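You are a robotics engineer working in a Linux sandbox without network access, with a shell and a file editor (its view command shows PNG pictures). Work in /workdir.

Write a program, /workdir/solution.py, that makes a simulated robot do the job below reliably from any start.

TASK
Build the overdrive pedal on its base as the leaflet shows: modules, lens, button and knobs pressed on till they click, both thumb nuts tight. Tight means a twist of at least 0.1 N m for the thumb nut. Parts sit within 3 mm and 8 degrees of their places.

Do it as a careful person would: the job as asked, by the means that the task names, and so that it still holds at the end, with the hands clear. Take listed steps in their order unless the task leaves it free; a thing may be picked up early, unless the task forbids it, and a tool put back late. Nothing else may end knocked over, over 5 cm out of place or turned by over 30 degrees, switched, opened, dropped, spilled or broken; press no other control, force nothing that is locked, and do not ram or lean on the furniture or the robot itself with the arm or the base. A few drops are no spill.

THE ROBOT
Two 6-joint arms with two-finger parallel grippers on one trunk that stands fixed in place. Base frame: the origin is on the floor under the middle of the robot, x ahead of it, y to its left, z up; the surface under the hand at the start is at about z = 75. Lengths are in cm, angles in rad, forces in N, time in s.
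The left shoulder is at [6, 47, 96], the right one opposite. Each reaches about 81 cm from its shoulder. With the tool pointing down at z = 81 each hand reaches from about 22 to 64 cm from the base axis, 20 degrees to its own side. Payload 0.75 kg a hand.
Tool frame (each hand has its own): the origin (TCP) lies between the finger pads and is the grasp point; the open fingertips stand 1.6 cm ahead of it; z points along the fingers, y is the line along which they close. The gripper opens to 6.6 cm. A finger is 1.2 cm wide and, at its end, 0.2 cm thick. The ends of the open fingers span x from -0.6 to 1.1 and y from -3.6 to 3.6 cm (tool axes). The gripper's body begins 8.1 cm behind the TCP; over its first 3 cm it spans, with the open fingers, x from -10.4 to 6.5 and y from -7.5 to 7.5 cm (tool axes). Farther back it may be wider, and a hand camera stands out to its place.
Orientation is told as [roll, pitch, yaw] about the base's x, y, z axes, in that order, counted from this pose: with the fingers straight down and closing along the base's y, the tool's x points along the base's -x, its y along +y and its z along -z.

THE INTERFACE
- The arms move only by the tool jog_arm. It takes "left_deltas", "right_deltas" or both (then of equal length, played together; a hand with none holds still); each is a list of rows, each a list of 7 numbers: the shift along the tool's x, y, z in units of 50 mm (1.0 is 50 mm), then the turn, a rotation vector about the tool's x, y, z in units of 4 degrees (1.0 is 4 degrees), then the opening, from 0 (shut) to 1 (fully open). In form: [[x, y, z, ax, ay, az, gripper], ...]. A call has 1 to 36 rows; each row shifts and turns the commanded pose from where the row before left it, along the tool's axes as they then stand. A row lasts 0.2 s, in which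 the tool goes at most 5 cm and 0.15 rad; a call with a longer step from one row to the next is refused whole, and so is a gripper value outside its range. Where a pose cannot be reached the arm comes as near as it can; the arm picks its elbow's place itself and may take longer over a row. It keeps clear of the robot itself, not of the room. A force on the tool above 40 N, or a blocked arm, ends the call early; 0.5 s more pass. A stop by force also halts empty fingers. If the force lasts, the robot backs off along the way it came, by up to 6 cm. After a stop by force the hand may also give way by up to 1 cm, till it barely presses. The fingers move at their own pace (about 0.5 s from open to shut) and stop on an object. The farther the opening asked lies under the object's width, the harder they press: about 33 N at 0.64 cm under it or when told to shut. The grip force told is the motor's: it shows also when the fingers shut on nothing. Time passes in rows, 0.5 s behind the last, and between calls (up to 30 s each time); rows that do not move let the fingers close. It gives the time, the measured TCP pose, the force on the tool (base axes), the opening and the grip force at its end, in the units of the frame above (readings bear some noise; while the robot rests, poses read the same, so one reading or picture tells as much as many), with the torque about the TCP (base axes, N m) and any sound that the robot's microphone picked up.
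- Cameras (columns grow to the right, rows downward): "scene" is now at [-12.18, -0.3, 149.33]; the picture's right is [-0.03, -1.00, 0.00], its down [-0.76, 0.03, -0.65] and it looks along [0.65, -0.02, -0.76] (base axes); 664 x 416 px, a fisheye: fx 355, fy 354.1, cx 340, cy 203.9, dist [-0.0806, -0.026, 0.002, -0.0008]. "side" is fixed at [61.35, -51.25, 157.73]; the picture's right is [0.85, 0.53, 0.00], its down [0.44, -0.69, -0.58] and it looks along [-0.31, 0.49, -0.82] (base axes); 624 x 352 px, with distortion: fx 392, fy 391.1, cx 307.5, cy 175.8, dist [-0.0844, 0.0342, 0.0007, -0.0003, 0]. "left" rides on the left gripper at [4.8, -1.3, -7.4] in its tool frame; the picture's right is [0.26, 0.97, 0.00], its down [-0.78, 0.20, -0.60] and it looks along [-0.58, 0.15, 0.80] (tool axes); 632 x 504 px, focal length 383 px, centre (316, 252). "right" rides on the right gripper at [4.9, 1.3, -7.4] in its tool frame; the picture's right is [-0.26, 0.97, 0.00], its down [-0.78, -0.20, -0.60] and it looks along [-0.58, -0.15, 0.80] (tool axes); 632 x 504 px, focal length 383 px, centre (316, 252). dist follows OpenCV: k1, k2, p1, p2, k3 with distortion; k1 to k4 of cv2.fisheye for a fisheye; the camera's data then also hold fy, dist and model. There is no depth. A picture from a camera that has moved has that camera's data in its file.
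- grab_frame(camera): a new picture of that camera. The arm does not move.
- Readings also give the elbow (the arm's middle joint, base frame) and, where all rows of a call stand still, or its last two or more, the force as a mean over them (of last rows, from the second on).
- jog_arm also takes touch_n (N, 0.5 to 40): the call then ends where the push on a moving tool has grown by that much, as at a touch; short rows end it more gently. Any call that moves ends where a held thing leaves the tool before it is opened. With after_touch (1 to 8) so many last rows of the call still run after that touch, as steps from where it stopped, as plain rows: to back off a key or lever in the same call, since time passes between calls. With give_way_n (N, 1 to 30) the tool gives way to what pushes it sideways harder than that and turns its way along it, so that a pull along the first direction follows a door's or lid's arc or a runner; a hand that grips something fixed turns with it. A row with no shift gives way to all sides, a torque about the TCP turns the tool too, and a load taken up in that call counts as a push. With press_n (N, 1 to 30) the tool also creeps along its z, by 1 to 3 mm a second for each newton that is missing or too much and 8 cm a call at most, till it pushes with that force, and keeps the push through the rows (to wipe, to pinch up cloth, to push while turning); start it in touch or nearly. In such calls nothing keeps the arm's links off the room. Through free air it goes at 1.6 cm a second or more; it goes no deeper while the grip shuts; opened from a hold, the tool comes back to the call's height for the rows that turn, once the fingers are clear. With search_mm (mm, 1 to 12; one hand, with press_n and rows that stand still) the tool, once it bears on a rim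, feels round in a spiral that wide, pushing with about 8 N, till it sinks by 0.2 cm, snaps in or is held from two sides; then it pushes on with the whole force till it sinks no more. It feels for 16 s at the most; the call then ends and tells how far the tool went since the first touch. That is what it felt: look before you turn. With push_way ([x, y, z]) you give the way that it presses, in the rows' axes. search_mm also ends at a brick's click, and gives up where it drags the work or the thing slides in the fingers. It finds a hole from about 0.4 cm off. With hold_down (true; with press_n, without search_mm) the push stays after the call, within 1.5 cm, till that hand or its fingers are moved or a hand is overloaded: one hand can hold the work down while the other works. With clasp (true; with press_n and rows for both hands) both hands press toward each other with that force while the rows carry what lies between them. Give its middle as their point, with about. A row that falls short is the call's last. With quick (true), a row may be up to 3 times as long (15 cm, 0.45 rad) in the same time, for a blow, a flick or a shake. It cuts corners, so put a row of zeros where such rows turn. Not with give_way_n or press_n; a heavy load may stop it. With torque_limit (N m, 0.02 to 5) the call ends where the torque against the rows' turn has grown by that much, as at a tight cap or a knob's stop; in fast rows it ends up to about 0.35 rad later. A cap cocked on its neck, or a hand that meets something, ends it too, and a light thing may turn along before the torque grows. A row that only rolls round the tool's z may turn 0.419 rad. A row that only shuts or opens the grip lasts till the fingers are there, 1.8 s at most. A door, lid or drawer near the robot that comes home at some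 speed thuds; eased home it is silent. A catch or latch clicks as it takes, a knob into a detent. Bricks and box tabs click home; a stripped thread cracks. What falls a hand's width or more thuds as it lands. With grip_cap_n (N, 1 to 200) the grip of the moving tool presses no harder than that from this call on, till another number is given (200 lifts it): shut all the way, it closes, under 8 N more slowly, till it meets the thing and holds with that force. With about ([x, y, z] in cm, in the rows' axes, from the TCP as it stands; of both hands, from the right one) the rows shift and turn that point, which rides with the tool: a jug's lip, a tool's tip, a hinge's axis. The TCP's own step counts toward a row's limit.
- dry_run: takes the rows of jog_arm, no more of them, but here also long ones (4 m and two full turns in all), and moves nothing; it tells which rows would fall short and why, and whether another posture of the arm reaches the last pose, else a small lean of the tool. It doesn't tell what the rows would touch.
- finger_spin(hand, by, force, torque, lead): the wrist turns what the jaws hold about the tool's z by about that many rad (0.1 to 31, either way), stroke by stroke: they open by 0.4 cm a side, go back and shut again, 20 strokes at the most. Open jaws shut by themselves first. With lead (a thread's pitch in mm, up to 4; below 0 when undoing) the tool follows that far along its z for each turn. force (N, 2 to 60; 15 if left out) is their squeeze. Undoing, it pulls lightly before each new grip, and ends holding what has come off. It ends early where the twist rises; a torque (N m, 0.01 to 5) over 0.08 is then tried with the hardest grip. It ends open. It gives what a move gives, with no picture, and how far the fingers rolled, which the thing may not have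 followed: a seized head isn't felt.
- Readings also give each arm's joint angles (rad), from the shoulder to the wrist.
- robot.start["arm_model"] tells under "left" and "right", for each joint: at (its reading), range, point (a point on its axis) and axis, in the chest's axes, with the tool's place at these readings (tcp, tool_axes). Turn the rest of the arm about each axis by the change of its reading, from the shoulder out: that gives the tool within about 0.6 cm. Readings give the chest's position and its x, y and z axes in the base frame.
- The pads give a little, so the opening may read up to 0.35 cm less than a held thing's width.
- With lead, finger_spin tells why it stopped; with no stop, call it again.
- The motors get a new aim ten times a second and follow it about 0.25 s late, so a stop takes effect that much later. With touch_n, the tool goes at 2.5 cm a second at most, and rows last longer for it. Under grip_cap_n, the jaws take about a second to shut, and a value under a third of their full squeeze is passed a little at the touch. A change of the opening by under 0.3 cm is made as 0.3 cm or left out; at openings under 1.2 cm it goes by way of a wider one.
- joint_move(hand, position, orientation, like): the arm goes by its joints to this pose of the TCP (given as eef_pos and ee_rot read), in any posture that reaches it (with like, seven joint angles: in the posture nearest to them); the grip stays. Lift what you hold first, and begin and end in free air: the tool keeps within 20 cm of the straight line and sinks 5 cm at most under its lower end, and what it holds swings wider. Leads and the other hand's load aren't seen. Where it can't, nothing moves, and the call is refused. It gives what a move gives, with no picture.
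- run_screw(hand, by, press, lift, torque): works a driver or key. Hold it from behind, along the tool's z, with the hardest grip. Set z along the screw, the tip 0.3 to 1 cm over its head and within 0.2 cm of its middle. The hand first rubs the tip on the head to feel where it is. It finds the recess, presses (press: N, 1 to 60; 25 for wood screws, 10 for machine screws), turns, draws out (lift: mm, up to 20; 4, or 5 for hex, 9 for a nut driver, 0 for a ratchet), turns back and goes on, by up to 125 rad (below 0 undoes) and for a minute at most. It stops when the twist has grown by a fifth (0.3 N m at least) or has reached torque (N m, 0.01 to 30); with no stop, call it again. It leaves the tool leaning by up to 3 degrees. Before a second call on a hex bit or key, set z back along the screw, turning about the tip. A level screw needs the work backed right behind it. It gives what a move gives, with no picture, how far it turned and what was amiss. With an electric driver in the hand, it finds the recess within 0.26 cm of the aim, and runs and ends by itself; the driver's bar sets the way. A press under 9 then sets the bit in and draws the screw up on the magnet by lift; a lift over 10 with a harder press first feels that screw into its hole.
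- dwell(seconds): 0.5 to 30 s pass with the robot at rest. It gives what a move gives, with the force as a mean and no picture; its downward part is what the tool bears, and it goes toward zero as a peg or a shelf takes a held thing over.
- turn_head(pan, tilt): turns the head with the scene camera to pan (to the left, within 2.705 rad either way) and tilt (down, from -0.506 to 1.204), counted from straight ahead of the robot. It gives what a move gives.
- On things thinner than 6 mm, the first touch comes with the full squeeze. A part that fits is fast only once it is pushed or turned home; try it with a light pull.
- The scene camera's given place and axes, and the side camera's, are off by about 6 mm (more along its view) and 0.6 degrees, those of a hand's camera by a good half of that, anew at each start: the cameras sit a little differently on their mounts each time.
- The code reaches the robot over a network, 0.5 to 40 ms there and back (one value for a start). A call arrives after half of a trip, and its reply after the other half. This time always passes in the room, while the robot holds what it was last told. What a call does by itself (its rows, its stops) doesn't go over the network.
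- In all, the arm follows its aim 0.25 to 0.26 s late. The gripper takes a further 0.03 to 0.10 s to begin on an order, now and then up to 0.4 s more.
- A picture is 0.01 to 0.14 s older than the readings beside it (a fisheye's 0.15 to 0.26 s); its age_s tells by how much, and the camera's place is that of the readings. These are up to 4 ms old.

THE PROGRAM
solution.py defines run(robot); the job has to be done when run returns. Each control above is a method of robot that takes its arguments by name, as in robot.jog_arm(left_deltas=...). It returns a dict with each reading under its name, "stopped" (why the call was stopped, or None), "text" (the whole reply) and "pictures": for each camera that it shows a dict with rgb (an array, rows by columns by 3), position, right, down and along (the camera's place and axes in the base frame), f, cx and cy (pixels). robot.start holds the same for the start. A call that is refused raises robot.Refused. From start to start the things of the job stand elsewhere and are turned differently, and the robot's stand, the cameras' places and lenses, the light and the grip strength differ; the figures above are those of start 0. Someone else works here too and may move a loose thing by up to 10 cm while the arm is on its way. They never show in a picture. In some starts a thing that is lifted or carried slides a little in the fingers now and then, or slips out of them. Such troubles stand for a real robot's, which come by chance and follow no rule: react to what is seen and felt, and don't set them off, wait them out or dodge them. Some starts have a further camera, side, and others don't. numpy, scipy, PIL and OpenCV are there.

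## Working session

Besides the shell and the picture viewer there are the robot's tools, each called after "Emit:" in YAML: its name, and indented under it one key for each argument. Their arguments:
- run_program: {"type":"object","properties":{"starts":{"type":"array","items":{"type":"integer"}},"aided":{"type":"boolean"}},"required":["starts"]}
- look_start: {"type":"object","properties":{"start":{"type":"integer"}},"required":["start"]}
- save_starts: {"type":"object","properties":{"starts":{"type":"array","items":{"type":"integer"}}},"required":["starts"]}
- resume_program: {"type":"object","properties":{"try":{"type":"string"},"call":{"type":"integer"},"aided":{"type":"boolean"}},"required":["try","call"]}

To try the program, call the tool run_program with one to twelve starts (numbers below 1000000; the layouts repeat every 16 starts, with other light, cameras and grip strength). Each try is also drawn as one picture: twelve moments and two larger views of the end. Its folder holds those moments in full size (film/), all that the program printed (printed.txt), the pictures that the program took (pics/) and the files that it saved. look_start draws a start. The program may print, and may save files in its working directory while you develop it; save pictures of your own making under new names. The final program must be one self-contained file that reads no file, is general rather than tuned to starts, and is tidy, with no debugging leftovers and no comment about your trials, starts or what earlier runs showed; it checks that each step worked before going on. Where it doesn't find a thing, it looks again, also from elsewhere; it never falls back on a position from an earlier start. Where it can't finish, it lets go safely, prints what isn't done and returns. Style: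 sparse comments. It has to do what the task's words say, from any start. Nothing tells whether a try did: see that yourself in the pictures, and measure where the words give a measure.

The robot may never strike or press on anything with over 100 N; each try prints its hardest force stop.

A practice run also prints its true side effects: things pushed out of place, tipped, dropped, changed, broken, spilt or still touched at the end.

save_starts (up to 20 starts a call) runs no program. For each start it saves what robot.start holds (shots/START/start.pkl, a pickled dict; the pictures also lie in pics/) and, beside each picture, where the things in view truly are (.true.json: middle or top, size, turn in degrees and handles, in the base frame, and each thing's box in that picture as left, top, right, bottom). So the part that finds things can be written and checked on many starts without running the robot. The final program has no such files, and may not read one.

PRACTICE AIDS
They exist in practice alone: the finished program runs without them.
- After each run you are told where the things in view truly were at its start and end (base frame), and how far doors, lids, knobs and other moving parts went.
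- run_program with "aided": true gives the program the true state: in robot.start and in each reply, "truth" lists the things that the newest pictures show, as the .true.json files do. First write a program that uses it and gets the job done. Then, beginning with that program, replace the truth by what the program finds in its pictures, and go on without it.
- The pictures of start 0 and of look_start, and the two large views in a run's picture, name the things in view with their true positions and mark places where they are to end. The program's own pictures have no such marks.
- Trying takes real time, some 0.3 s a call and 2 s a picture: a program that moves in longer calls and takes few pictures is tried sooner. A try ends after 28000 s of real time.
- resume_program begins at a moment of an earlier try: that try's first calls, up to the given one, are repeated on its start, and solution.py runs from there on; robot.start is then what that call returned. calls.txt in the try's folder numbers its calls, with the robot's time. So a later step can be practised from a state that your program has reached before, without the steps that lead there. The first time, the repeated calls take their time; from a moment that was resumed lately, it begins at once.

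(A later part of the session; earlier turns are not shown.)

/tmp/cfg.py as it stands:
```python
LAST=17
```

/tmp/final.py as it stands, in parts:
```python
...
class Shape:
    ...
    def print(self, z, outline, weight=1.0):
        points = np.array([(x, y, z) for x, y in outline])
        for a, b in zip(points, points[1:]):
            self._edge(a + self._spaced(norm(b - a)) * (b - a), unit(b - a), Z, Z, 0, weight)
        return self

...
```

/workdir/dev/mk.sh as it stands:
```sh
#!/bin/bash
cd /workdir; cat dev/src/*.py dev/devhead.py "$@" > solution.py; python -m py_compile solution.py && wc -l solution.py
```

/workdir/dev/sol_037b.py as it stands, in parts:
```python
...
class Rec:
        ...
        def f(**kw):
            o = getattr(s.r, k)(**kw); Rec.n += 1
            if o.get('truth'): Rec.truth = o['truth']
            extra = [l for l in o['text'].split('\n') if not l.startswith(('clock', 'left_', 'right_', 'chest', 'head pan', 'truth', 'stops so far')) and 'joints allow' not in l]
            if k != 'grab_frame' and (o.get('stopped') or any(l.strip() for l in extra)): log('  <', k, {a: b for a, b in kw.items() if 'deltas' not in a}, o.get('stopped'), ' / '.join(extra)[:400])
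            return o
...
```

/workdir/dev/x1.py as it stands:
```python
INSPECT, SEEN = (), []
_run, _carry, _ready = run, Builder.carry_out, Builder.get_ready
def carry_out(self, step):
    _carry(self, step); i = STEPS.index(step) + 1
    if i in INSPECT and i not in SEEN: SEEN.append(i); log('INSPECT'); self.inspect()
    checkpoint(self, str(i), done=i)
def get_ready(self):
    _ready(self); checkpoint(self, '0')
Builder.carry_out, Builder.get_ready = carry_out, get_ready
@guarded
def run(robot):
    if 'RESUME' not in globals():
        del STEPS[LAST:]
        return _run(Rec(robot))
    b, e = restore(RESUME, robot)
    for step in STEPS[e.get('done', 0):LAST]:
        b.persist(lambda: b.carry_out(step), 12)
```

```bash
cd /workdir; cat dev/go.sh; cat /tmp/last.py; wc -l dev/src/*.py; nproc; free -g | head -2; df -h /workdir | tail -1
```

```text
#!/bin/bash
# go.sh LAST [run ck] [tail]
cd /workdir; echo "LAST=$1" > /tmp/cfg.py
if [ -n "$2" ]; then d=$(ls -d runs/$2* | tail -1); echo "RESUME='/workdir/$d/ck_$3.pkl'" >> /tmp/cfg.py; grep "CHECKPOINT $3 " $d/log.txt; echo $d; fi
dev/mk.sh /tmp/cfg.py ${4:-dev/x1.py}
import sys,glob,cv2,numpy as np,re,os
def pics(run): return sorted(glob.glob(f'/workdir/runs/{run}/pics/*.png'),key=lambda f:int(os.path.basename(f).split('_')[0]))
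if __name__=='__main__':
    P=pics(sys.argv[1]);idx=[int(a) for a in sys.argv[3:]];cols=int(sys.argv[2]);ims=[]
    print(len(P))
    for i in idx:
        im=cv2.rotate(cv2.imread(P[i]),cv2.ROTATE_180);cv2.putText(im,f'{i} '+os.path.basename(P[i]),(3,14),0,.5,(0,255,255),1);ims.append(im)
    while len(ims)%cols: ims.append(ims[0]*0)
    cv2.imwrite('/tmp/a.png',np.vstack([np.hstack(ims[r:r+cols]) for r in range(0,len(ims),cols)]))
   230 dev/src/a_geom.py
   188 dev/src/b_parts.py
   307 dev/src/c_vision.py
   296 dev/src/d_arm.py
   353 dev/src/e_bench.py
   257 dev/src/f_find.py
   168 dev/src/g_plan.py
   134 dev/src/h_work.py
   415 dev/src/i_build.py
  2348 total
2
               total        used        free      shared  buff/cache   available
Mem:               3           0           2           0           1           3
/dev/vda        252G   36G   47G  44% /
```

```bash
cd /workdir/runs/049_start208; python - <<'E'
import cv2,glob,numpy as np
F=sorted(glob.glob('film/*.png'))
print([ (f[5:],cv2.imread(f).shape) for f in F][:2])
a=cv2.imread(F[0]);b=cv2.imread(F[-1])
cv2.imwrite('/tmp/a.png',np.vstack([cv2.resize(x[220:380,80:520],None,fx=3,fy=3,interpolation=cv2.INTER_CUBIC) for x in (a,b)]))
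E
```

```text
[('00_0s.png', (400, 640, 3)), ('01_59s.png', (400, 640, 3))]
```

View /tmp/a.png

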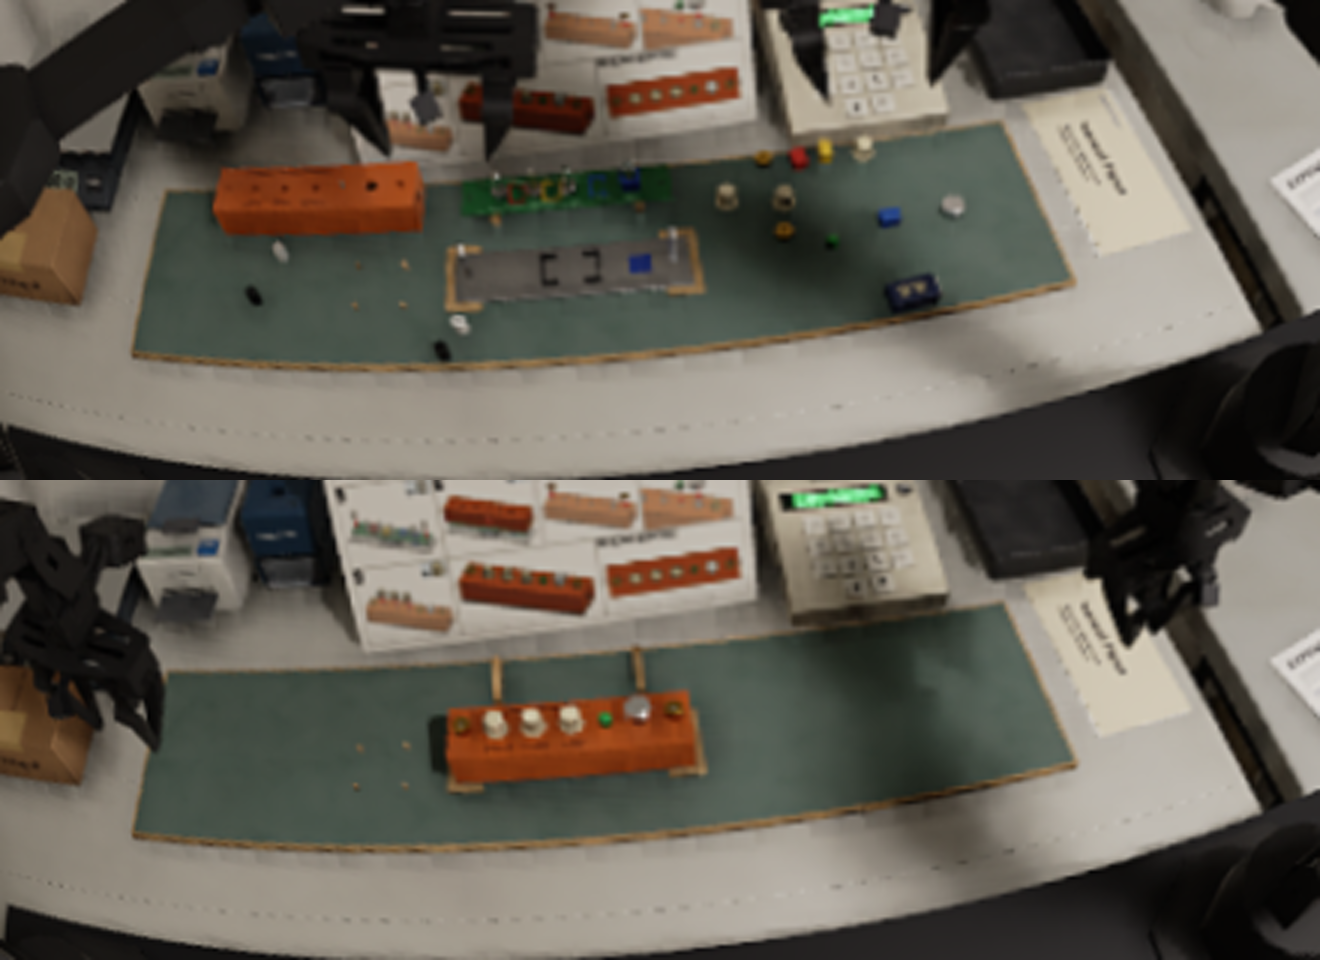

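```bash
cd /workdir/runs/049_start208; python - <<'E'
import cv2,glob,numpy as np
F=sorted(glob.glob('film/*.png'))
G=[cv2.cvtColor(cv2.imread(f),cv2.COLOR_BGR2GRAY).astype(np.float32) for f in F]
def sh(a,b,box):
    x0,y0,x1,y1=box
    W=np.eye(2,3,dtype=np.float32);m=np.zeros(a.shape,np.uint8);m[y0:y1,x0:x1]=1
    try:
        c,W=cv2.findTransformECC(a[y0:y1,x0:x1].copy(),b[y0:y1,x0:x1].copy(),W,cv2.MOTION_TRANSLATION,(3,100,1e-6),None,1)
    except cv2.error: return '      --      '
    return '%5.2f %5.2f %.2f'%(W[0,2],W[1,2],c)
for f,g in zip(F,G):
    print(f[5:].ljust(14),'| FL',sh(G[0],g,(115,328,140,348)),'| FR',sh(G[0],g,(424,303,448,323)),'| BR',sh(G[0],g,(402,254,422,272)),'| letter',sh(G[0],g,(440,285,480,312)))
E
```

```text
00_0s.png      | FL -0.00  0.00 1.00 | FR  0.00  0.00 1.00 | BR -0.00 -0.00 1.00 | letter  0.00 -0.00 1.00
01_59s.png     | FL  0.56 -0.64 0.94 | FR -0.43 -0.52 0.89 | BR -0.59 -0.36 0.88 | letter -0.07  0.24 0.93
02_101s.png    | FL  0.58 -0.62 0.94 | FR -0.36 -0.72 0.98 | BR       --       | letter  0.82 -0.98 0.81
03_177s.png    | FL  0.46 -0.71 0.98 | FR -0.34 -0.73 0.89 | BR -0.25 -0.22 0.89 | letter  0.07  0.78 0.93
04_315s.png    | FL  0.40 -0.72 0.90 | FR -0.51 -0.47 0.96 | BR -0.55 -0.27 0.88 | letter  0.02 -0.27 0.91
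05_436s.png    | FL  0.50 -0.50 0.95 | FR -0.53 -0.63 0.98 | BR -0.43 -0.23 0.86 | letter  0.22 -0.66 0.75
06_669s.png    | FL  0.34 -0.58 0.92 | FR -0.53 -0.58 0.98 | BR -0.31  0.09 0.86 | letter  0.19 -0.59 0.87
07_876s.png    | FL  0.20 -0.69 0.90 | FR -0.67 -0.55 0.98 | BR -0.49 -0.28 0.85 | letter  1.56 -1.06 0.77
08_1087s.png   | FL  2.51 -0.22 0.76 | FR -0.46 -0.68 0.98 | BR -0.28 -0.26 0.88 | letter -0.12 -0.73 0.69
09_1347s.png   | FL  0.45 -0.71 0.94 | FR -0.31 -0.43 0.96 | BR -0.45 -0.33 0.91 | letter  0.16 -0.36 0.79
10_1578s.png   | FL  0.64 -0.79 0.98 | FR  0.02 -0.28 0.98 | BR       --       | letter -2.95  1.62 0.92
11_1846s.png   | FL  0.48  0.13 0.93 | FR  0.32  0.34 0.88 | BR  0.66  0.40 0.95 | letter  0.01 -0.01 0.90
```

```bash
cd /workdir/runs/049_start208; awk '$2>1180 && $2<1640 {printf "%s:%s%s ", $1,int($2),($4=="jog_arm"?"":"("substr($4,1,4)")")}' calls.txt | fold -w 200; echo; ls pics/*.png | tail -120 | xargs -n1 basename | tr '\n' ' '
```

```text
722:1183 723:1183(grab) 724:1185 725:1187 726:1188 727:1189 728:1191 729:1197 730:1202 731:1202(grab) 732:1204 733:1204(grab) 734:1206 735:1207 736:1208 737:1210 738:1211 739:1212 740:1213 741:1215 74
2:1215(grab) 743:1219 744:1223 745:1223(grab) 746:1223(grab) 747:1225 748:1225(grab) 749:1225(grab) 750:1230 751:1230(grab) 752:1230(grab) 753:1232 754:1233 755:1236 756:1237 757:1239 758:1240 759:124
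2 760:1244 761:1244(grab) 762:1244(grab) 763:1245 764:1247 765:1247(grab) 766:1247(grab) 767:1251 768:1253 769:1253(grab) 770:1255 771:1257 772:1257 773:1258 774:1264 775:1265 776:1268 777:1269 778:12
70 779:1271 780:1277 781:1278 782:1281 783:1283 784:1284 785:1285 786:1291 787:1292 788:1295 789:1297 790:1298 791:1304 792:1305 793:1308 794:1309 795:1311 796:1318 797:1318 798:1322 799:1323 800:1324
 801:1325 802:1332 803:1333 804:1337 805:1338 806:1339 807:1346 808:1347 809:1350 810:1351 811:1355 812:1356 813:1356 814:1358 815:1359 816:1363 817:1364 818:1365 819:1367 820:1368 821:1369 822:1370 8
23:1372 824:1375 825:1379 826:1379(grab) 827:1381 828:1381(grab) 829:1382 830:1383 831:1385 832:1386 833:1388 834:1388(grab) 835:1391 836:1396 837:1396(grab) 838:1396(grab) 839:1398 840:1398(grab) 841
:1398(grab) 842:1404 843:1404(grab) 844:1404(grab) 845:1409 846:1409(grab) 847:1409(grab) 848:1411 849:1411(grab) 850:1411(grab) 851:1413 852:1415 853:1415(grab) 854:1415(grab) 855:1419 856:1421 857:1
421(grab) 858:1423 859:1425 860:1426 861:1427 862:1432 863:1433 864:1436 865:1438 866:1439 867:1440 868:1441 869:1445 870:1446 871:1450 872:1451 873:1452 874:1453 875:1458 876:1459 877:1462 878:1464 8
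79:1464 880:1470 881:1471 882:1474 883:1476 884:1477 885:1482 886:1483 887:1486 888:1488 889:1488 890:1493 891:1494 892:1497 893:1499 894:1499 895:1504 896:1505 897:1508 898:1510 899:1510 900:1515 901
:1516 902:1517 903:1518 904:1519 905:1520 906:1526 907:1527 908:1528 909:1528 910:1529 911:1530 912:1532 913:1535 914:1535(grab) 915:1537 916:1537(grab) 917:1539 918:1540 919:1541 920:1543 921:1543(gr
ab) 922:1548 923:1553 924:1553(grab) 925:1553(grab) 926:1556 927:1556(grab) 928:1556(grab) 929:1561 930:1561(grab) 931:1561(grab) 932:1566 933:1566(grab) 934:1566(grab) 935:1572 936:1572(grab) 937:157
2(grab) 938:1574 939:1574(grab) 940:1574(grab) 941:1576 942:1577 943:1579 944:1580 945:1581 946:1581(grab) 947:1581(grab) 948:1583 949:1585 950:1586 951:1587 952:1589 953:1591 954:1592 955:1593 956:15
95 957:1596 958:1598 959:1599 960:1604 961:1607 962:1607(grab) 963:1609 964:1609(grab) 965:1611 966:1612 967:1613 968:1615 969:1616 970:1617 971:1619 972:1620 973:1622 974:1622(grab) 975:1626 976:1631
 977:1631(grab) 978:1631(grab) 979:1633 980:1633(grab) 981:1633(grab) 982:1639 983:1639(grab) 984:1639(grab) 
578_left.png 580_left.png 582_left.png 584_left.png 586_left.png 588_left.png 590_left.png 596_left.png 599_left.png 600_right.png 603_left.png 604_right.png 607_left.png 608_right.png 611_left.png 612_right.png 613_left.png 614_right.png 622_left.png 624_left.png 626_left.png 628_left.png 630_left.png 632_left.png 635_left.png 637_left.png 647_left.png 649_left.png 656_left.png 658_left.png 665_left.png 668_left.png 669_right.png 672_left.png 673_right.png 675_left.png 676_right.png 681_left.png 682_right.png 685_left.png 686_right.png 689_left.png 691_left.png 701_left.png 704_left.png 705_right.png 707_left.png 708_right.png 711_left.png 712_right.png 714_left.png 715_right.png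 722_left.png 723_right.png 726_left.png 727_right.png 730_left.png 732_left.png 741_left.png 744_left.png 745_right.png 747_left.png 748_right.png 751_left.png 752_right.png 754_left.png 755_right.png 758_left.png 759_right.png 762_left.png 763_right.png 766_right.png 768_right.png 775_right.png 777_right.png 785_left.png 787_left.png 797_left.png 800_left.png 801_right.png 803_left.png 804_right.png 806_left.png 807_right.png 816_left.png 817_right.png 820_left.png 821_right.png 824_left.png 883_right.png 885_right.png 891_right.png 894_right.png 895_left.png 897_right.png 898_left.png 900_right.png 901_left.png 903_right.png 904_left.png 906_right.png 907_left.png 910_right.png 911_left.png 915_right.png 973_right.png 975_right.png 980_right.png 983_right.png 984_left.png 986_right.png 987_left.png 989_right.png 990_left.png 992_right.png 993_left.png 995_right.png 996_left.png 998_right.png 999_left.png 
```

```bash
cd /workdir; sed -n 1,415p dev/src/i_build.py
```

```text
# ---------------------------------------------------------------- putting parts in their places

# where to try next, in cm from the measured place, when a part does not go in
TRIALS = [np.zeros(3)] * 4 + [r * np.array([np.cos(a), np.sin(a), 0])
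                              for r, n, first in ((0.08, 4, 0), (0.15, 6, 0.5))
                              for a in first + np.arange(n) * 2 * np.pi / n]
LEANS = np.array([0, 15, 20, 25, 30, 35, 40]) * DEG


class Builder(Worker):
    move = watcher = None

    def watch(self, arm, target):
        """Brings the free hand's camera to where it sees the held part and its place from the side."""
        watcher, thing, ranks = self.other(arm), arm.held, []
        pose = shift(0, 0, self.step.entry) @ target
        centre, hand = apply(pose, thing.shape.middle) - Z, pose @ inv(arm.hold)
        ray = unit(centre - (hand @ arm.mount)[:3, 3])
        pedal = np.vstack([apply(t.pose, t.shape.points[::7]) for t in self.fixed()])
        for yaw, pitch, distance in itertools.product(range(-40, 141, 15), (20, 35), (17, 21, 26)):
            T = self.viewpoint(watcher, centre, distance, hand_pose(-watcher.side * yaw * DEG, pitch * DEG), 25 * DEG)
            if watcher.reaches(T, 57.5):
                eye = T @ watcher.mount
                pieces = watcher.pieces(T, 6.6)[1:] + arm.pieces(hand, arm.width)
                screens = [(shape, inv(eye) @ P, 0.2) for shape, P in pieces]
                view = View(np.zeros((504, 632, 3)), 383, np.array([316, 252]), eye, screens, None)
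                part = view.shows(apply(inv(eye) @ pose, thing.shape.points[::5]), self.in_way(view, [thing])).mean()
                across = norm(np.cross(ray, unit(centre - eye[:3, 3])))
                ranks.append((part * view.shows(apply(inv(eye), pedal)).mean() * across / distance, T))
        for _, T in sorted(ranks, key=lambda rank: -rank[0]):
            here, gaps = arm.q, []
            for arm.q in (arm.joints(target @ inv(arm.hold)), here):
                gaps.append(self.between(watcher, T, 6.6))
            if min(gaps) >= 0.5 and self.room(watcher, T, 6.6) >= 1.5 and (path := self.route(watcher, T, 6.6)):
                watcher.opening, watcher.trim, watcher.anchored = 6.6, np.eye(4), False
                if not watcher.follow(path):
                    log('  watcher at', T[:3, 3], np.arctan2(-T[1, 0], -T[0, 0]) / DEG, -np.arcsin(T[2, 0]) / DEG)
                    return watcher
        return None

    def locate(self, arm, loose=1.0):
        """Measures where the held part is on what is to carry it, from both hands' pictures."""
        thing, fixed = arm.held, self.fixed()
        arms = [arm, self.watcher] if self.watcher else [arm]
        views = [self.look(a) for a in arms]
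        bodies = [(NEST, self.base.pose, "nest"), (PLATE, self.base.pose, "base")] + [
            (t.shape, t.pose, t.kind if t.sort.big else t.step.carrier) for t in fixed if t.step]
        free = sorted({owner for _, _, owner in bodies} - {self.step.carrier})
        play, pedal = np.array([0.04, 0.04, 0.02, 0.01, 0.002, 0.003]), inv(self.base.pose)
        terms = [(view, shape) for view in views for shape in [thing.shape] + [body[0] for body in bodies]]

        def attempt(hold, loose, wide=1):
            doubts = [np.linalg.cholesky(self.calibration.doubt(a)) * wide for a in arms]
            slack = np.array([0.05, 0.015, 0.04, 0.003, 0.01, 0.003]) * loose

            def cameras(x):
                return [self.base.pose @ inv(twist(doubt @ y)) @ pedal @ view.pose
                        for view, doubt, y in zip(views, doubts, x[6:].reshape(-1, 6))]

            def place(x):
                eyes = cameras(x)
                moves = {owner: self.base.pose @ twist(y * play) @ pedal
                         for owner, y in zip(free, x.reshape(-1, 6)[1 + len(arms):])}
                poses = [eyes[0] @ inv(arm.mount) @ nudge(hold, x[:6] * slack)]
                poses += [moves.get(owner, np.eye(4)) @ pose for _, pose, owner in bodies]
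                return [back @ pose for back in map(inv, eyes) for pose in poses]

            reach = (18, 14, 10, 6, 4, 3) if wide > 1 else (10, 6, 4, 3) if loose > 1 else (8, 4, 3)
            fit = Fit(terms, place, np.ones(6 * (1 + len(arms) + len(free))), reach,
                      hiding=lambda view: self.in_way(view, fixed + [thing]), faith=0.4)
            support, seen = np.reshape([fit.support, fit.seen], (2, len(arms), -1))
            lock = (((support * seen)[:, 1:].sum(1) + 7) / (seen[:, 1:].sum(1) + 10)).min()
            log('  locate', np.round(support[:, 0], 2), np.round(seen[:, 0]), fit.merit, np.round(seen[:, 1:].sum(1)), 'lock', lock, wide, 'moved', gap(thing.pose, cameras(fit.x)[0] @ inv(arm.mount) @ nudge(hold, fit.x[:6] * slack))[:3] * 10, 'hold', fit.x[:6] * slack * np.repeat((10, 1 / DEG), 3))
            merit = np.average(support[:, 0], weights=np.minimum(seen[:, 0], 60)) if seen[:, 0].sum() > 12 else 1
            at_odds = bool(seen[-1, 0] > 15 and support[-1, 0] < 0.56)
            return merit, nudge(hold, fit.x[:6] * slack), cameras(fit.x), at_odds, lock

        def adopt(eyes):
            for a, view, eye in zip(arms, views, eyes):
                view.pose = eye
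                self.trim(a, eye)

        merit, hold, eyes, at_odds, lock = attempt(arm.hold, loose)
        if lock < 0.55 and (other := attempt(arm.hold, 3, 4))[4] > lock + 0.12:
            adopt(other[2])
            merit, hold, eyes, at_odds, _ = attempt(other[1], loose)
        ray = unit(arm.hold[:3, 3] - arm.mount[:3, 3])
        for depth in (-0.3, 0.3) * at_odds:
            other = attempt(shift(*ray * depth) @ arm.hold, 3)
            merit, hold, eyes = other[:3] if other[0] > merit + 0.04 else (merit, hold, eyes)
        if merit < 0.58:
            adopt(eyes)
            other = attempt(self.slid(arm, views), 4)
            merit, hold, eyes = other[:3] if other[0] > merit + 0.08 else (merit, hold, eyes)
        if merit < 0.28:
            raise Trouble(f"the {thing.kind} is not seen in the fingers")
        arm.hold = hold
        adopt(eyes)

    def pecks(self, arm, target, entry):
        """Lowers the held part over its pins, allowing for its misses; yields whenever it is past their tips."""
        thing, lead = arm.held, np.zeros(6)
        spots = np.array([(x, 0, 0) for x in POSTS]) * thing.sort.big
        aside = 0.18 * unit(np.cross(Z, target[:3, 3] - arm.shoulder))
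        for n, trial in enumerate(TRIALS):
            goal = shift(*trial + Z * entry) @ target
            T = nudge(goal, lead) @ inv(arm.hold)
            way = [shift(0, 0, max((apply(goal, spots) - apply(thing.pose, spots))[:, 2].max() + 0.5, 0)) @ arm.tool(),
                   shift(*aside + Z * 0.65) @ T, *(shift(0, 0, height) @ T for height in (0.45, 0.2, -0.4))]
            arm.follow([arm.joints(P) for P in way], 0.12, free=False)
            self.locate(arm)
            log('   PECK', trial[:2] * 10, lead[[0, 1, 2, 5]] * (10, 10, 10, 1 / DEG), gap(shift(0, 0, entry) @ target, thing.pose) * np.repeat((10, 1 / DEG), 3), where(thing), arm.force)
            miss = gap(goal, thing.pose) + np.r_[Z * (0.4 - max(arm.force[2] - 1, 0) / 13), 0, 0, 0]
            lead -= np.clip(miss, -0.4, 0.4) * (1, 1, 0.7, 0, 0, thing.sort.big) * max(0.9 / (1 + 0.6 * n), 0.4)
            if (apply(thing.pose, spots) - apply(target, spots))[:, 2].max() < entry - 0.12:
                yield

    def tucks(self, arm, target, entry):
        """Sets a box into its frame, one corner first and drawn to the walls; yields whenever it is in."""
        thing = arm.held
        size, centre = thing.sort.size[:2], target[:3, 3] + Z * thing.sort.foot
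        sides = target[:3, :2] * size / 2

        def pose(signs, outward, height, tilt):
            ways = unit(sides.T) * np.array(signs)[:, None]
            corner = centre + sides @ signs
            tipped = turn(np.cross(Z, (tilt / size) @ ways))
            there = corner + outward * ways.sum(0) + Z * height
            return shift(*there) @ tipped @ shift(*-corner) @ target @ inv(arm.hold)

        corners = [signs for signs in itertools.product((1, -1), repeat=2)
                   if arm.reaches(pose(signs, 0, entry, 0.3), 59.5)]
        corners.sort(key=lambda signs: arm.stretch(pose(signs, 0, entry, 0.3)))
        for signs, draw in zip((corners[:1] * 2 + corners) * 2, itertools.cycle((0.16, 0.1, 0.22))):
            if (low := target[2, 3] + entry + 0.4 - thing.pose[2, 3]) > 0:
                arm.line(shift(0, 0, low) @ arm.tool(), 0.3, free=False)
            arm.line(pose(signs, -0.15, entry + 0.4, 0.3), 0.5)
            self.locate(arm)
            log('   above', gap(pose(signs, -0.15, entry + 0.4, 0.3), arm.tool()) * np.repeat((10, 1 / DEG), 3), where(thing), signs)
            dip = pose(signs, -0.15, entry - 0.22, 0.3)
            arm.line(dip, 0.15, free=False)
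            log('   dip', gap(dip, arm.tool())[:3] * 10, arm.force)
            level = entry - 0.22 + np.clip(gap(arm.tool(), dip)[2], -0.2, 0.1)
            way = [(-0.1, level, 0.3), (draw, level, 0.3),
                   *((draw, level - 0.1, tilt) for tilt in (0.25, 0.2, 0.15, 0.1, 0.05, 0)), (0.08, level - 0.2, 0)]
            arm.follow([arm.joints(pose(signs, *point)) for point in way], 0.15, free=False)
            self.locate(arm)
            log('   TUCK', gap(shift(0, 0, entry) @ target, thing.pose) * np.repeat((10, 1 / DEG), 3), where(thing), arm.force)
            upright = lean(inv(target) @ thing.pose) < 0.12 / size.max() + 0.03
            if upright and thing.pose[2, 3] - target[2, 3] < entry - 0.05:
                yield

    def lower(self, arm, target):
        """Lets the held part down its guides; where it sticks, it is eased to and fro."""
        inward = unit((arm.shoulder - target[:3, 3]) * (1, 1, 0))
        for ease in (0.04, 0.16, 0.28, -0.06, 0.1):
            T = shift(*inward * ease + Z * self.step.halt) @ target @ inv(arm.hold)
            left = gap(T, arm.tool())[2]
            if ease != 0.04:
                arm.line(shift(0, 0, left + 0.3) @ T, 0.25, free=False)
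            while left > 0.12:
                before, goal = left, max(left - 0.8, -0.05)
                arm.line(shift(0, 0, goal) @ T, 0.25, free=False)
                left = gap(T, arm.tool())[2]
                log('   lower', ease, gap(target, arm.held.pose) * np.repeat((10, 1 / DEG), 3), arm.force)
                if left - goal > 0.6 * (before - goal) or arm.force[2] > 7:
                    break
            if left < self.step.rest:
                return

    def press(self, arm, most, way):
        """Pushes down harder and harder, till something clicks or the hand has gone this way."""
        force, gain, before = 0, 1.2, arm.tool()
        for goal in (most / 3, most * 2 / 3, most * 0.87, most):
            if not arm.clicked and before[2, 3] - arm.tool()[2, 3] < way:
                forces = np.linspace(force, goal / gain, 4)
                force = forces[-1]
                stopped = arm.push([*forces[1:], force])
                log('   push', force, gap(before, arm.tool()) * np.repeat((10, 1 / DEG), 3), arm.force, stopped, arm.clicked)
                if stopped:
                    break
                gain = np.clip((gain + arm.force[2] / force) / 2, 0.8, 1.6) if goal > 13 else gain
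        arm.relax()

    def thumb(self, arm, thing):
        """Presses on a part's top with the shut fingertips."""
        T = arm.tool()
        tip = np.array([PAD - np.clip(T[2, 0] * 4, -0.4, 0.4), 0, TIP])
        T = shift(*thing.centre + Z * thing.sort.size[2] / 2 - apply(T, tip)) @ T
        arm.grip(0)
        if arm.width > 0.5:
            self.let_go(arm, arm.width + 0.6, 2)
            raise Trouble(f"the {thing.kind} came between the fingers")
        arm.settle(shift(0, 0, 0.4) @ T, 0.1, 3)
        arm.line(shift(0, 0, -0.1) @ T, 0.15, free=False)
        self.press(arm, 37, 0.7)
        arm.line(arm.tool() @ shift(0, 0, -1.5), 0.7)
        arm.line(shift(0, 0, 2.2) @ T, 0.7)

    def stance(self, arm, target):
        """How far the hand can turn each way round a nut, its pose as a function of that turn, and its pitch."""
        out, best = np.arctan2(*(target[:3, 3] - arm.shoulder)[1::-1]), (0, None, 0)
        for pitch in LEANS:
            def pose(angle, height=0.0, pitch=pitch):
                return (shift(*target[:3, 3] + Z * (height + 0.45 * np.sin(pitch))) @ hand_pose(out - angle, pitch)
                        @ shift(-PAD * (0.3 if pitch == 0 else 1), 0, 0.3 - TIP))

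            span, stretch = 0, 58.5 if pitch else 59.2
            while span < 2.5 and all(arm.reaches(pose(a, 0.5), stretch) for a in (span + 0.1, -span - 0.1)):
                span += 0.1
            best = max(best, (span, pose, pitch), key=lambda stance: stance[0])
            if span > 1.15:
                break
        if best[0] < 0.3:
            raise Trouble("a nut is out of reach")
        return best

    def screw(self, thing):
        """Runs a nut down its post, stroke by stroke, till it is tight."""
        arm = self.nearest(thing)
        span, pose, pitch = self.stance(arm, thing.pose)
        log('   stance', span, pitch / DEG)

        def swing(first, last, height, pace, **options):
            if pitch:
                path = [arm.joints(pose(a, height)) for a in np.linspace(first, last, 12)[1:]]
                return arm.follow(path, 4 * pace, free=False, **options)
            return arm.roll(last - first, pace, **options)

        def stroke(reach, pace, torque):
            nonlocal angle, turned
            height = max(0.5 - 0.013 * turned, 0)
            swing(angle, -reach, height, 0.4)
            arm.settle(pose(-reach, height), 0.15, 3)
            start = arm.tool()
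            arm.grip(0)
            caught = -0.3 < arm.width - 1.67 < 0.15
            if caught and not pitch and turned < 12:
                arm.push([4, 7])
            stopped = caught and swing(-reach, reach, height - 0.2, pace, torque_limit=torque)
            angle = reach if caught and not stopped else wrap(-gap(start, arm.tool())[5] - reach)
            turned += angle + reach
            log('   stroke', turned, stopped, gap(pose(-reach, height), start)[:3] * 10, gap(pose(angle, height), arm.tool())[:3] * 10, arm.force, arm.torque, (arm.aim - arm.q)[5] * 1e3, arm.width, where(thing))
            arm.grip(2.6)
            if not caught:
                arm.line(shift(0, 0, 2.5) @ arm.tool(), 1.0)
                self.verify(thing, thing.step, [arm])
                raise Trouble("a nut was not caught")
            return stopped

        self.park(self.other(arm))
        self.travel(arm, pose(0, 2), 2.6)
        self.anchor(arm, self.look(arm), False)
        arm.line(pose(0, 0.5), 0.5)
        angle = turned = 0
        while turned < 11 * 2 * np.pi:
            if stroke(span, 0.25, 0.09):
                stroke(0.25, 0.04, 0.2)
                if stroke(0.3, 0.04, 0.11):
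                    arm.line(shift(0, 0, 2.5) @ arm.tool(), 1.0)
                    return
        raise Trouble("a nut did not get tight")

    def insert(self, arm, target):
        """Brings the held part down onto its seat, and presses it if it is to click."""
        step, thing = self.step, arm.held
        self.locate(arm, 3)
        for height in (step.rise - 0.7, step.entry + 1.0) if step.kind == "cover" else (step.entry + 0.5,):
            log('   near', gap(target, thing.pose) * np.repeat((10, 1 / DEG), 3), where(thing))
            arm.line(shift(0, 0, height) @ target @ inv(arm.hold), 0.3)
            self.locate(arm)
        for _ in (self.pecks if thing.sort.round or thing.sort.big else self.tucks)(arm, target, step.entry):
            self.lower(arm, target)
            self.locate(arm)
            log('   down', gap(target, thing.pose) * np.repeat((10, 1 / DEG), 3), where(thing), arm.force)
            if step.clicks and thing.pose[2, 3] - target[2, 3] < step.halt + step.rest + 0.05:
                self.press(arm, 28, step.rest + 0.45)
                if arm.clicked:
                    return
                self.locate(arm, 3)
                log('   pressed', gap(target, thing.pose) * np.repeat((10, 1 / DEG), 3), where(thing), arm.force)
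            if thing.pose[2, 3] - target[2, 3] < min(step.halt + (0.25 if step.clicks else 0.35), step.entry - 0.07):
                return
        raise Trouble(f"the {thing.kind} did not go in")

    def verify(self, thing, step, arms):
        """Makes sure that a part which was let go of sits in its place."""
        views, thing.step = [self.look(arm) for arm in arms], None
        for arm, view in zip(arms, views):
            self.anchor(arm, view, False)
        score, pose = self.on_pin(step, views, thing)
        log('   verify', score, pose is not None and gap(self.place_of(step), pose) * np.repeat((10, 1 / DEG), 3), [v.doubt for v in views], where(thing))
        if score < 0.55:
            raise Lost(thing)
        if not self.seated(step, pose):
            thing.pose = pose
            raise Trouble(f"the {thing.kind} is not in its place")
        thing.step = step

    def mount(self, step, move):
        arm, target = move.arm, move.target
        thing, arm.clicked = arm.held, False
        self.trying = arm, target @ inv(move.hold)
        self.travel(arm, shift(0, 0, step.rise) @ target @ inv(arm.hold))
        self.watcher = self.watch(arm, target)
        self.insert(arm, target)
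        height = thing.pose[2, 3] - target[2, 3]
        self.let_go(arm, move.release, max(step.rise, 2.2))
        thing.pose = target
        if step.clicks and not arm.clicked and (height > 0.12 or not thing.sort.flips):
            self.thumb(arm, thing)
        if step.clicks and not arm.clicked:
            if "module" in thing.kind:
                thing.sort, thing.pose = thing.sort.oriented, self.place_of(step) @ turn(X * np.pi)
            self.trying = None
            raise Trouble(f"the {thing.kind} did not click")
        if step.clicks:
            thing.step = step
        else:
            self.verify(thing, step, [a for a in (arm, self.watcher) if a])
        log('   DONE', thing.kind, where(thing))

    def put_back(self, arm):
        """Returns the held part to a free spot; where the way is barred, it is laid down under the hand."""
        move, thing = self.move, arm.held
        low = self.place_of(self.step)[2, 3] + self.step.rise - thing.pose[2, 3]
        if self.on_pedal(thing.pose) and low > 0:
            arm.line(shift(0, 0, low) @ arm.tool(), 0.5, free=False)
        spot = (move.target, move.release) if self.on_pedal(move.source) else (move.source, move.opening)
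        for _ in range(3):
            try:
                return self.set_down(arm, *spot)
            except Trouble:
                if not arm.held:
                    raise
        height = (thing.corners[:, 2] - self.surface(thing.corners)).min()
        arm.line(shift(0, 0, -height) @ arm.tool(), 0.4, free=False, touch_n=20)
        self.let_go(arm, move.opening, 4)
        raise Lost(thing)

    def free_hands(self):
        """Puts down what the hands hold, and lifts them clear."""
        for arm in self.arms:
            if arm.held:
                self.put_back(arm)
            elif self.room(arm, arm.tool(), arm.width) < 1:
                self.let_go(arm, max(arm.opening, arm.width), 3)

    def persist(self, task, tries):
        """Works at a task till it is done; after trouble, the hands are freed and a missing part is sought."""
        lost = None
        for left in reversed(range(tries)):
            try:
                self.free_hands()
                if lost:
                    thing, lost = lost, None
                    self.seek(thing)
                return task()
            except Exception as trouble:
                log('TROUBLE', trouble, '' if isinstance(trouble, Trouble) else traceback.format_exc())
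                if not left:
                    raise Trouble(str(trouble)) from trouble
                print(f"Trying again, as {trouble}.")
                if isinstance(trouble, Lost):
                    lost = trouble.thing
                elif self.trying:
                    self.failed.append(self.trying)
                self.trying = None

    def get_ready(self):
        self.base, self.calibration, self.mat, self.things = None, None, None, []
        self.survey(self.calibrate())

    def inspect(self):
        """Looks at the button, the lens and the knobs, as far as they are on."""
        for thing in self.fixed():
            if thing.step and thing.step.clicks:
                arm = self.nearest(thing)
                if self.glance(arm, thing.centre, 20, hand_pose(-arm.side * 0.5, 0.2)):
                    self.verify(thing, thing.step, [arm])
        for arm in self.arms:
            arm.popped = False

    def carry_out(self, last):
        """Does a step, and first any before it whose part has come off again."""
        for step in STEPS[:STEPS.index(last) + 1]:
            self.step = step
            if not any(thing.step is step for thing in self.things):
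                self.mount(step, self.fetch(step))
        if last.kind == "nut":
            self.screw(next(thing for thing in self.things if thing.step is last))
        if any(arm.popped for arm in self.arms):
            self.inspect()

    def stand_clear(self):
        for arm in self.arms:
            self.park(arm)


def run(robot):
    builder, steps = Builder(robot), list(STEPS)
    try:
        builder.persist(builder.get_ready, 3)
        while steps:
            builder.persist(lambda: builder.carry_out(steps[0]), 12)
            steps.pop(0)
        print("The pedal is built.")
    except Trouble as trouble:
        print(f"Stopped: {trouble}. Not done: {', '.join(step.kind for step in steps)}.")
    try:
        builder.persist(builder.stand_clear, 3)
    except Trouble as trouble:
        print(f"The hands are not clear: {trouble}.")
```

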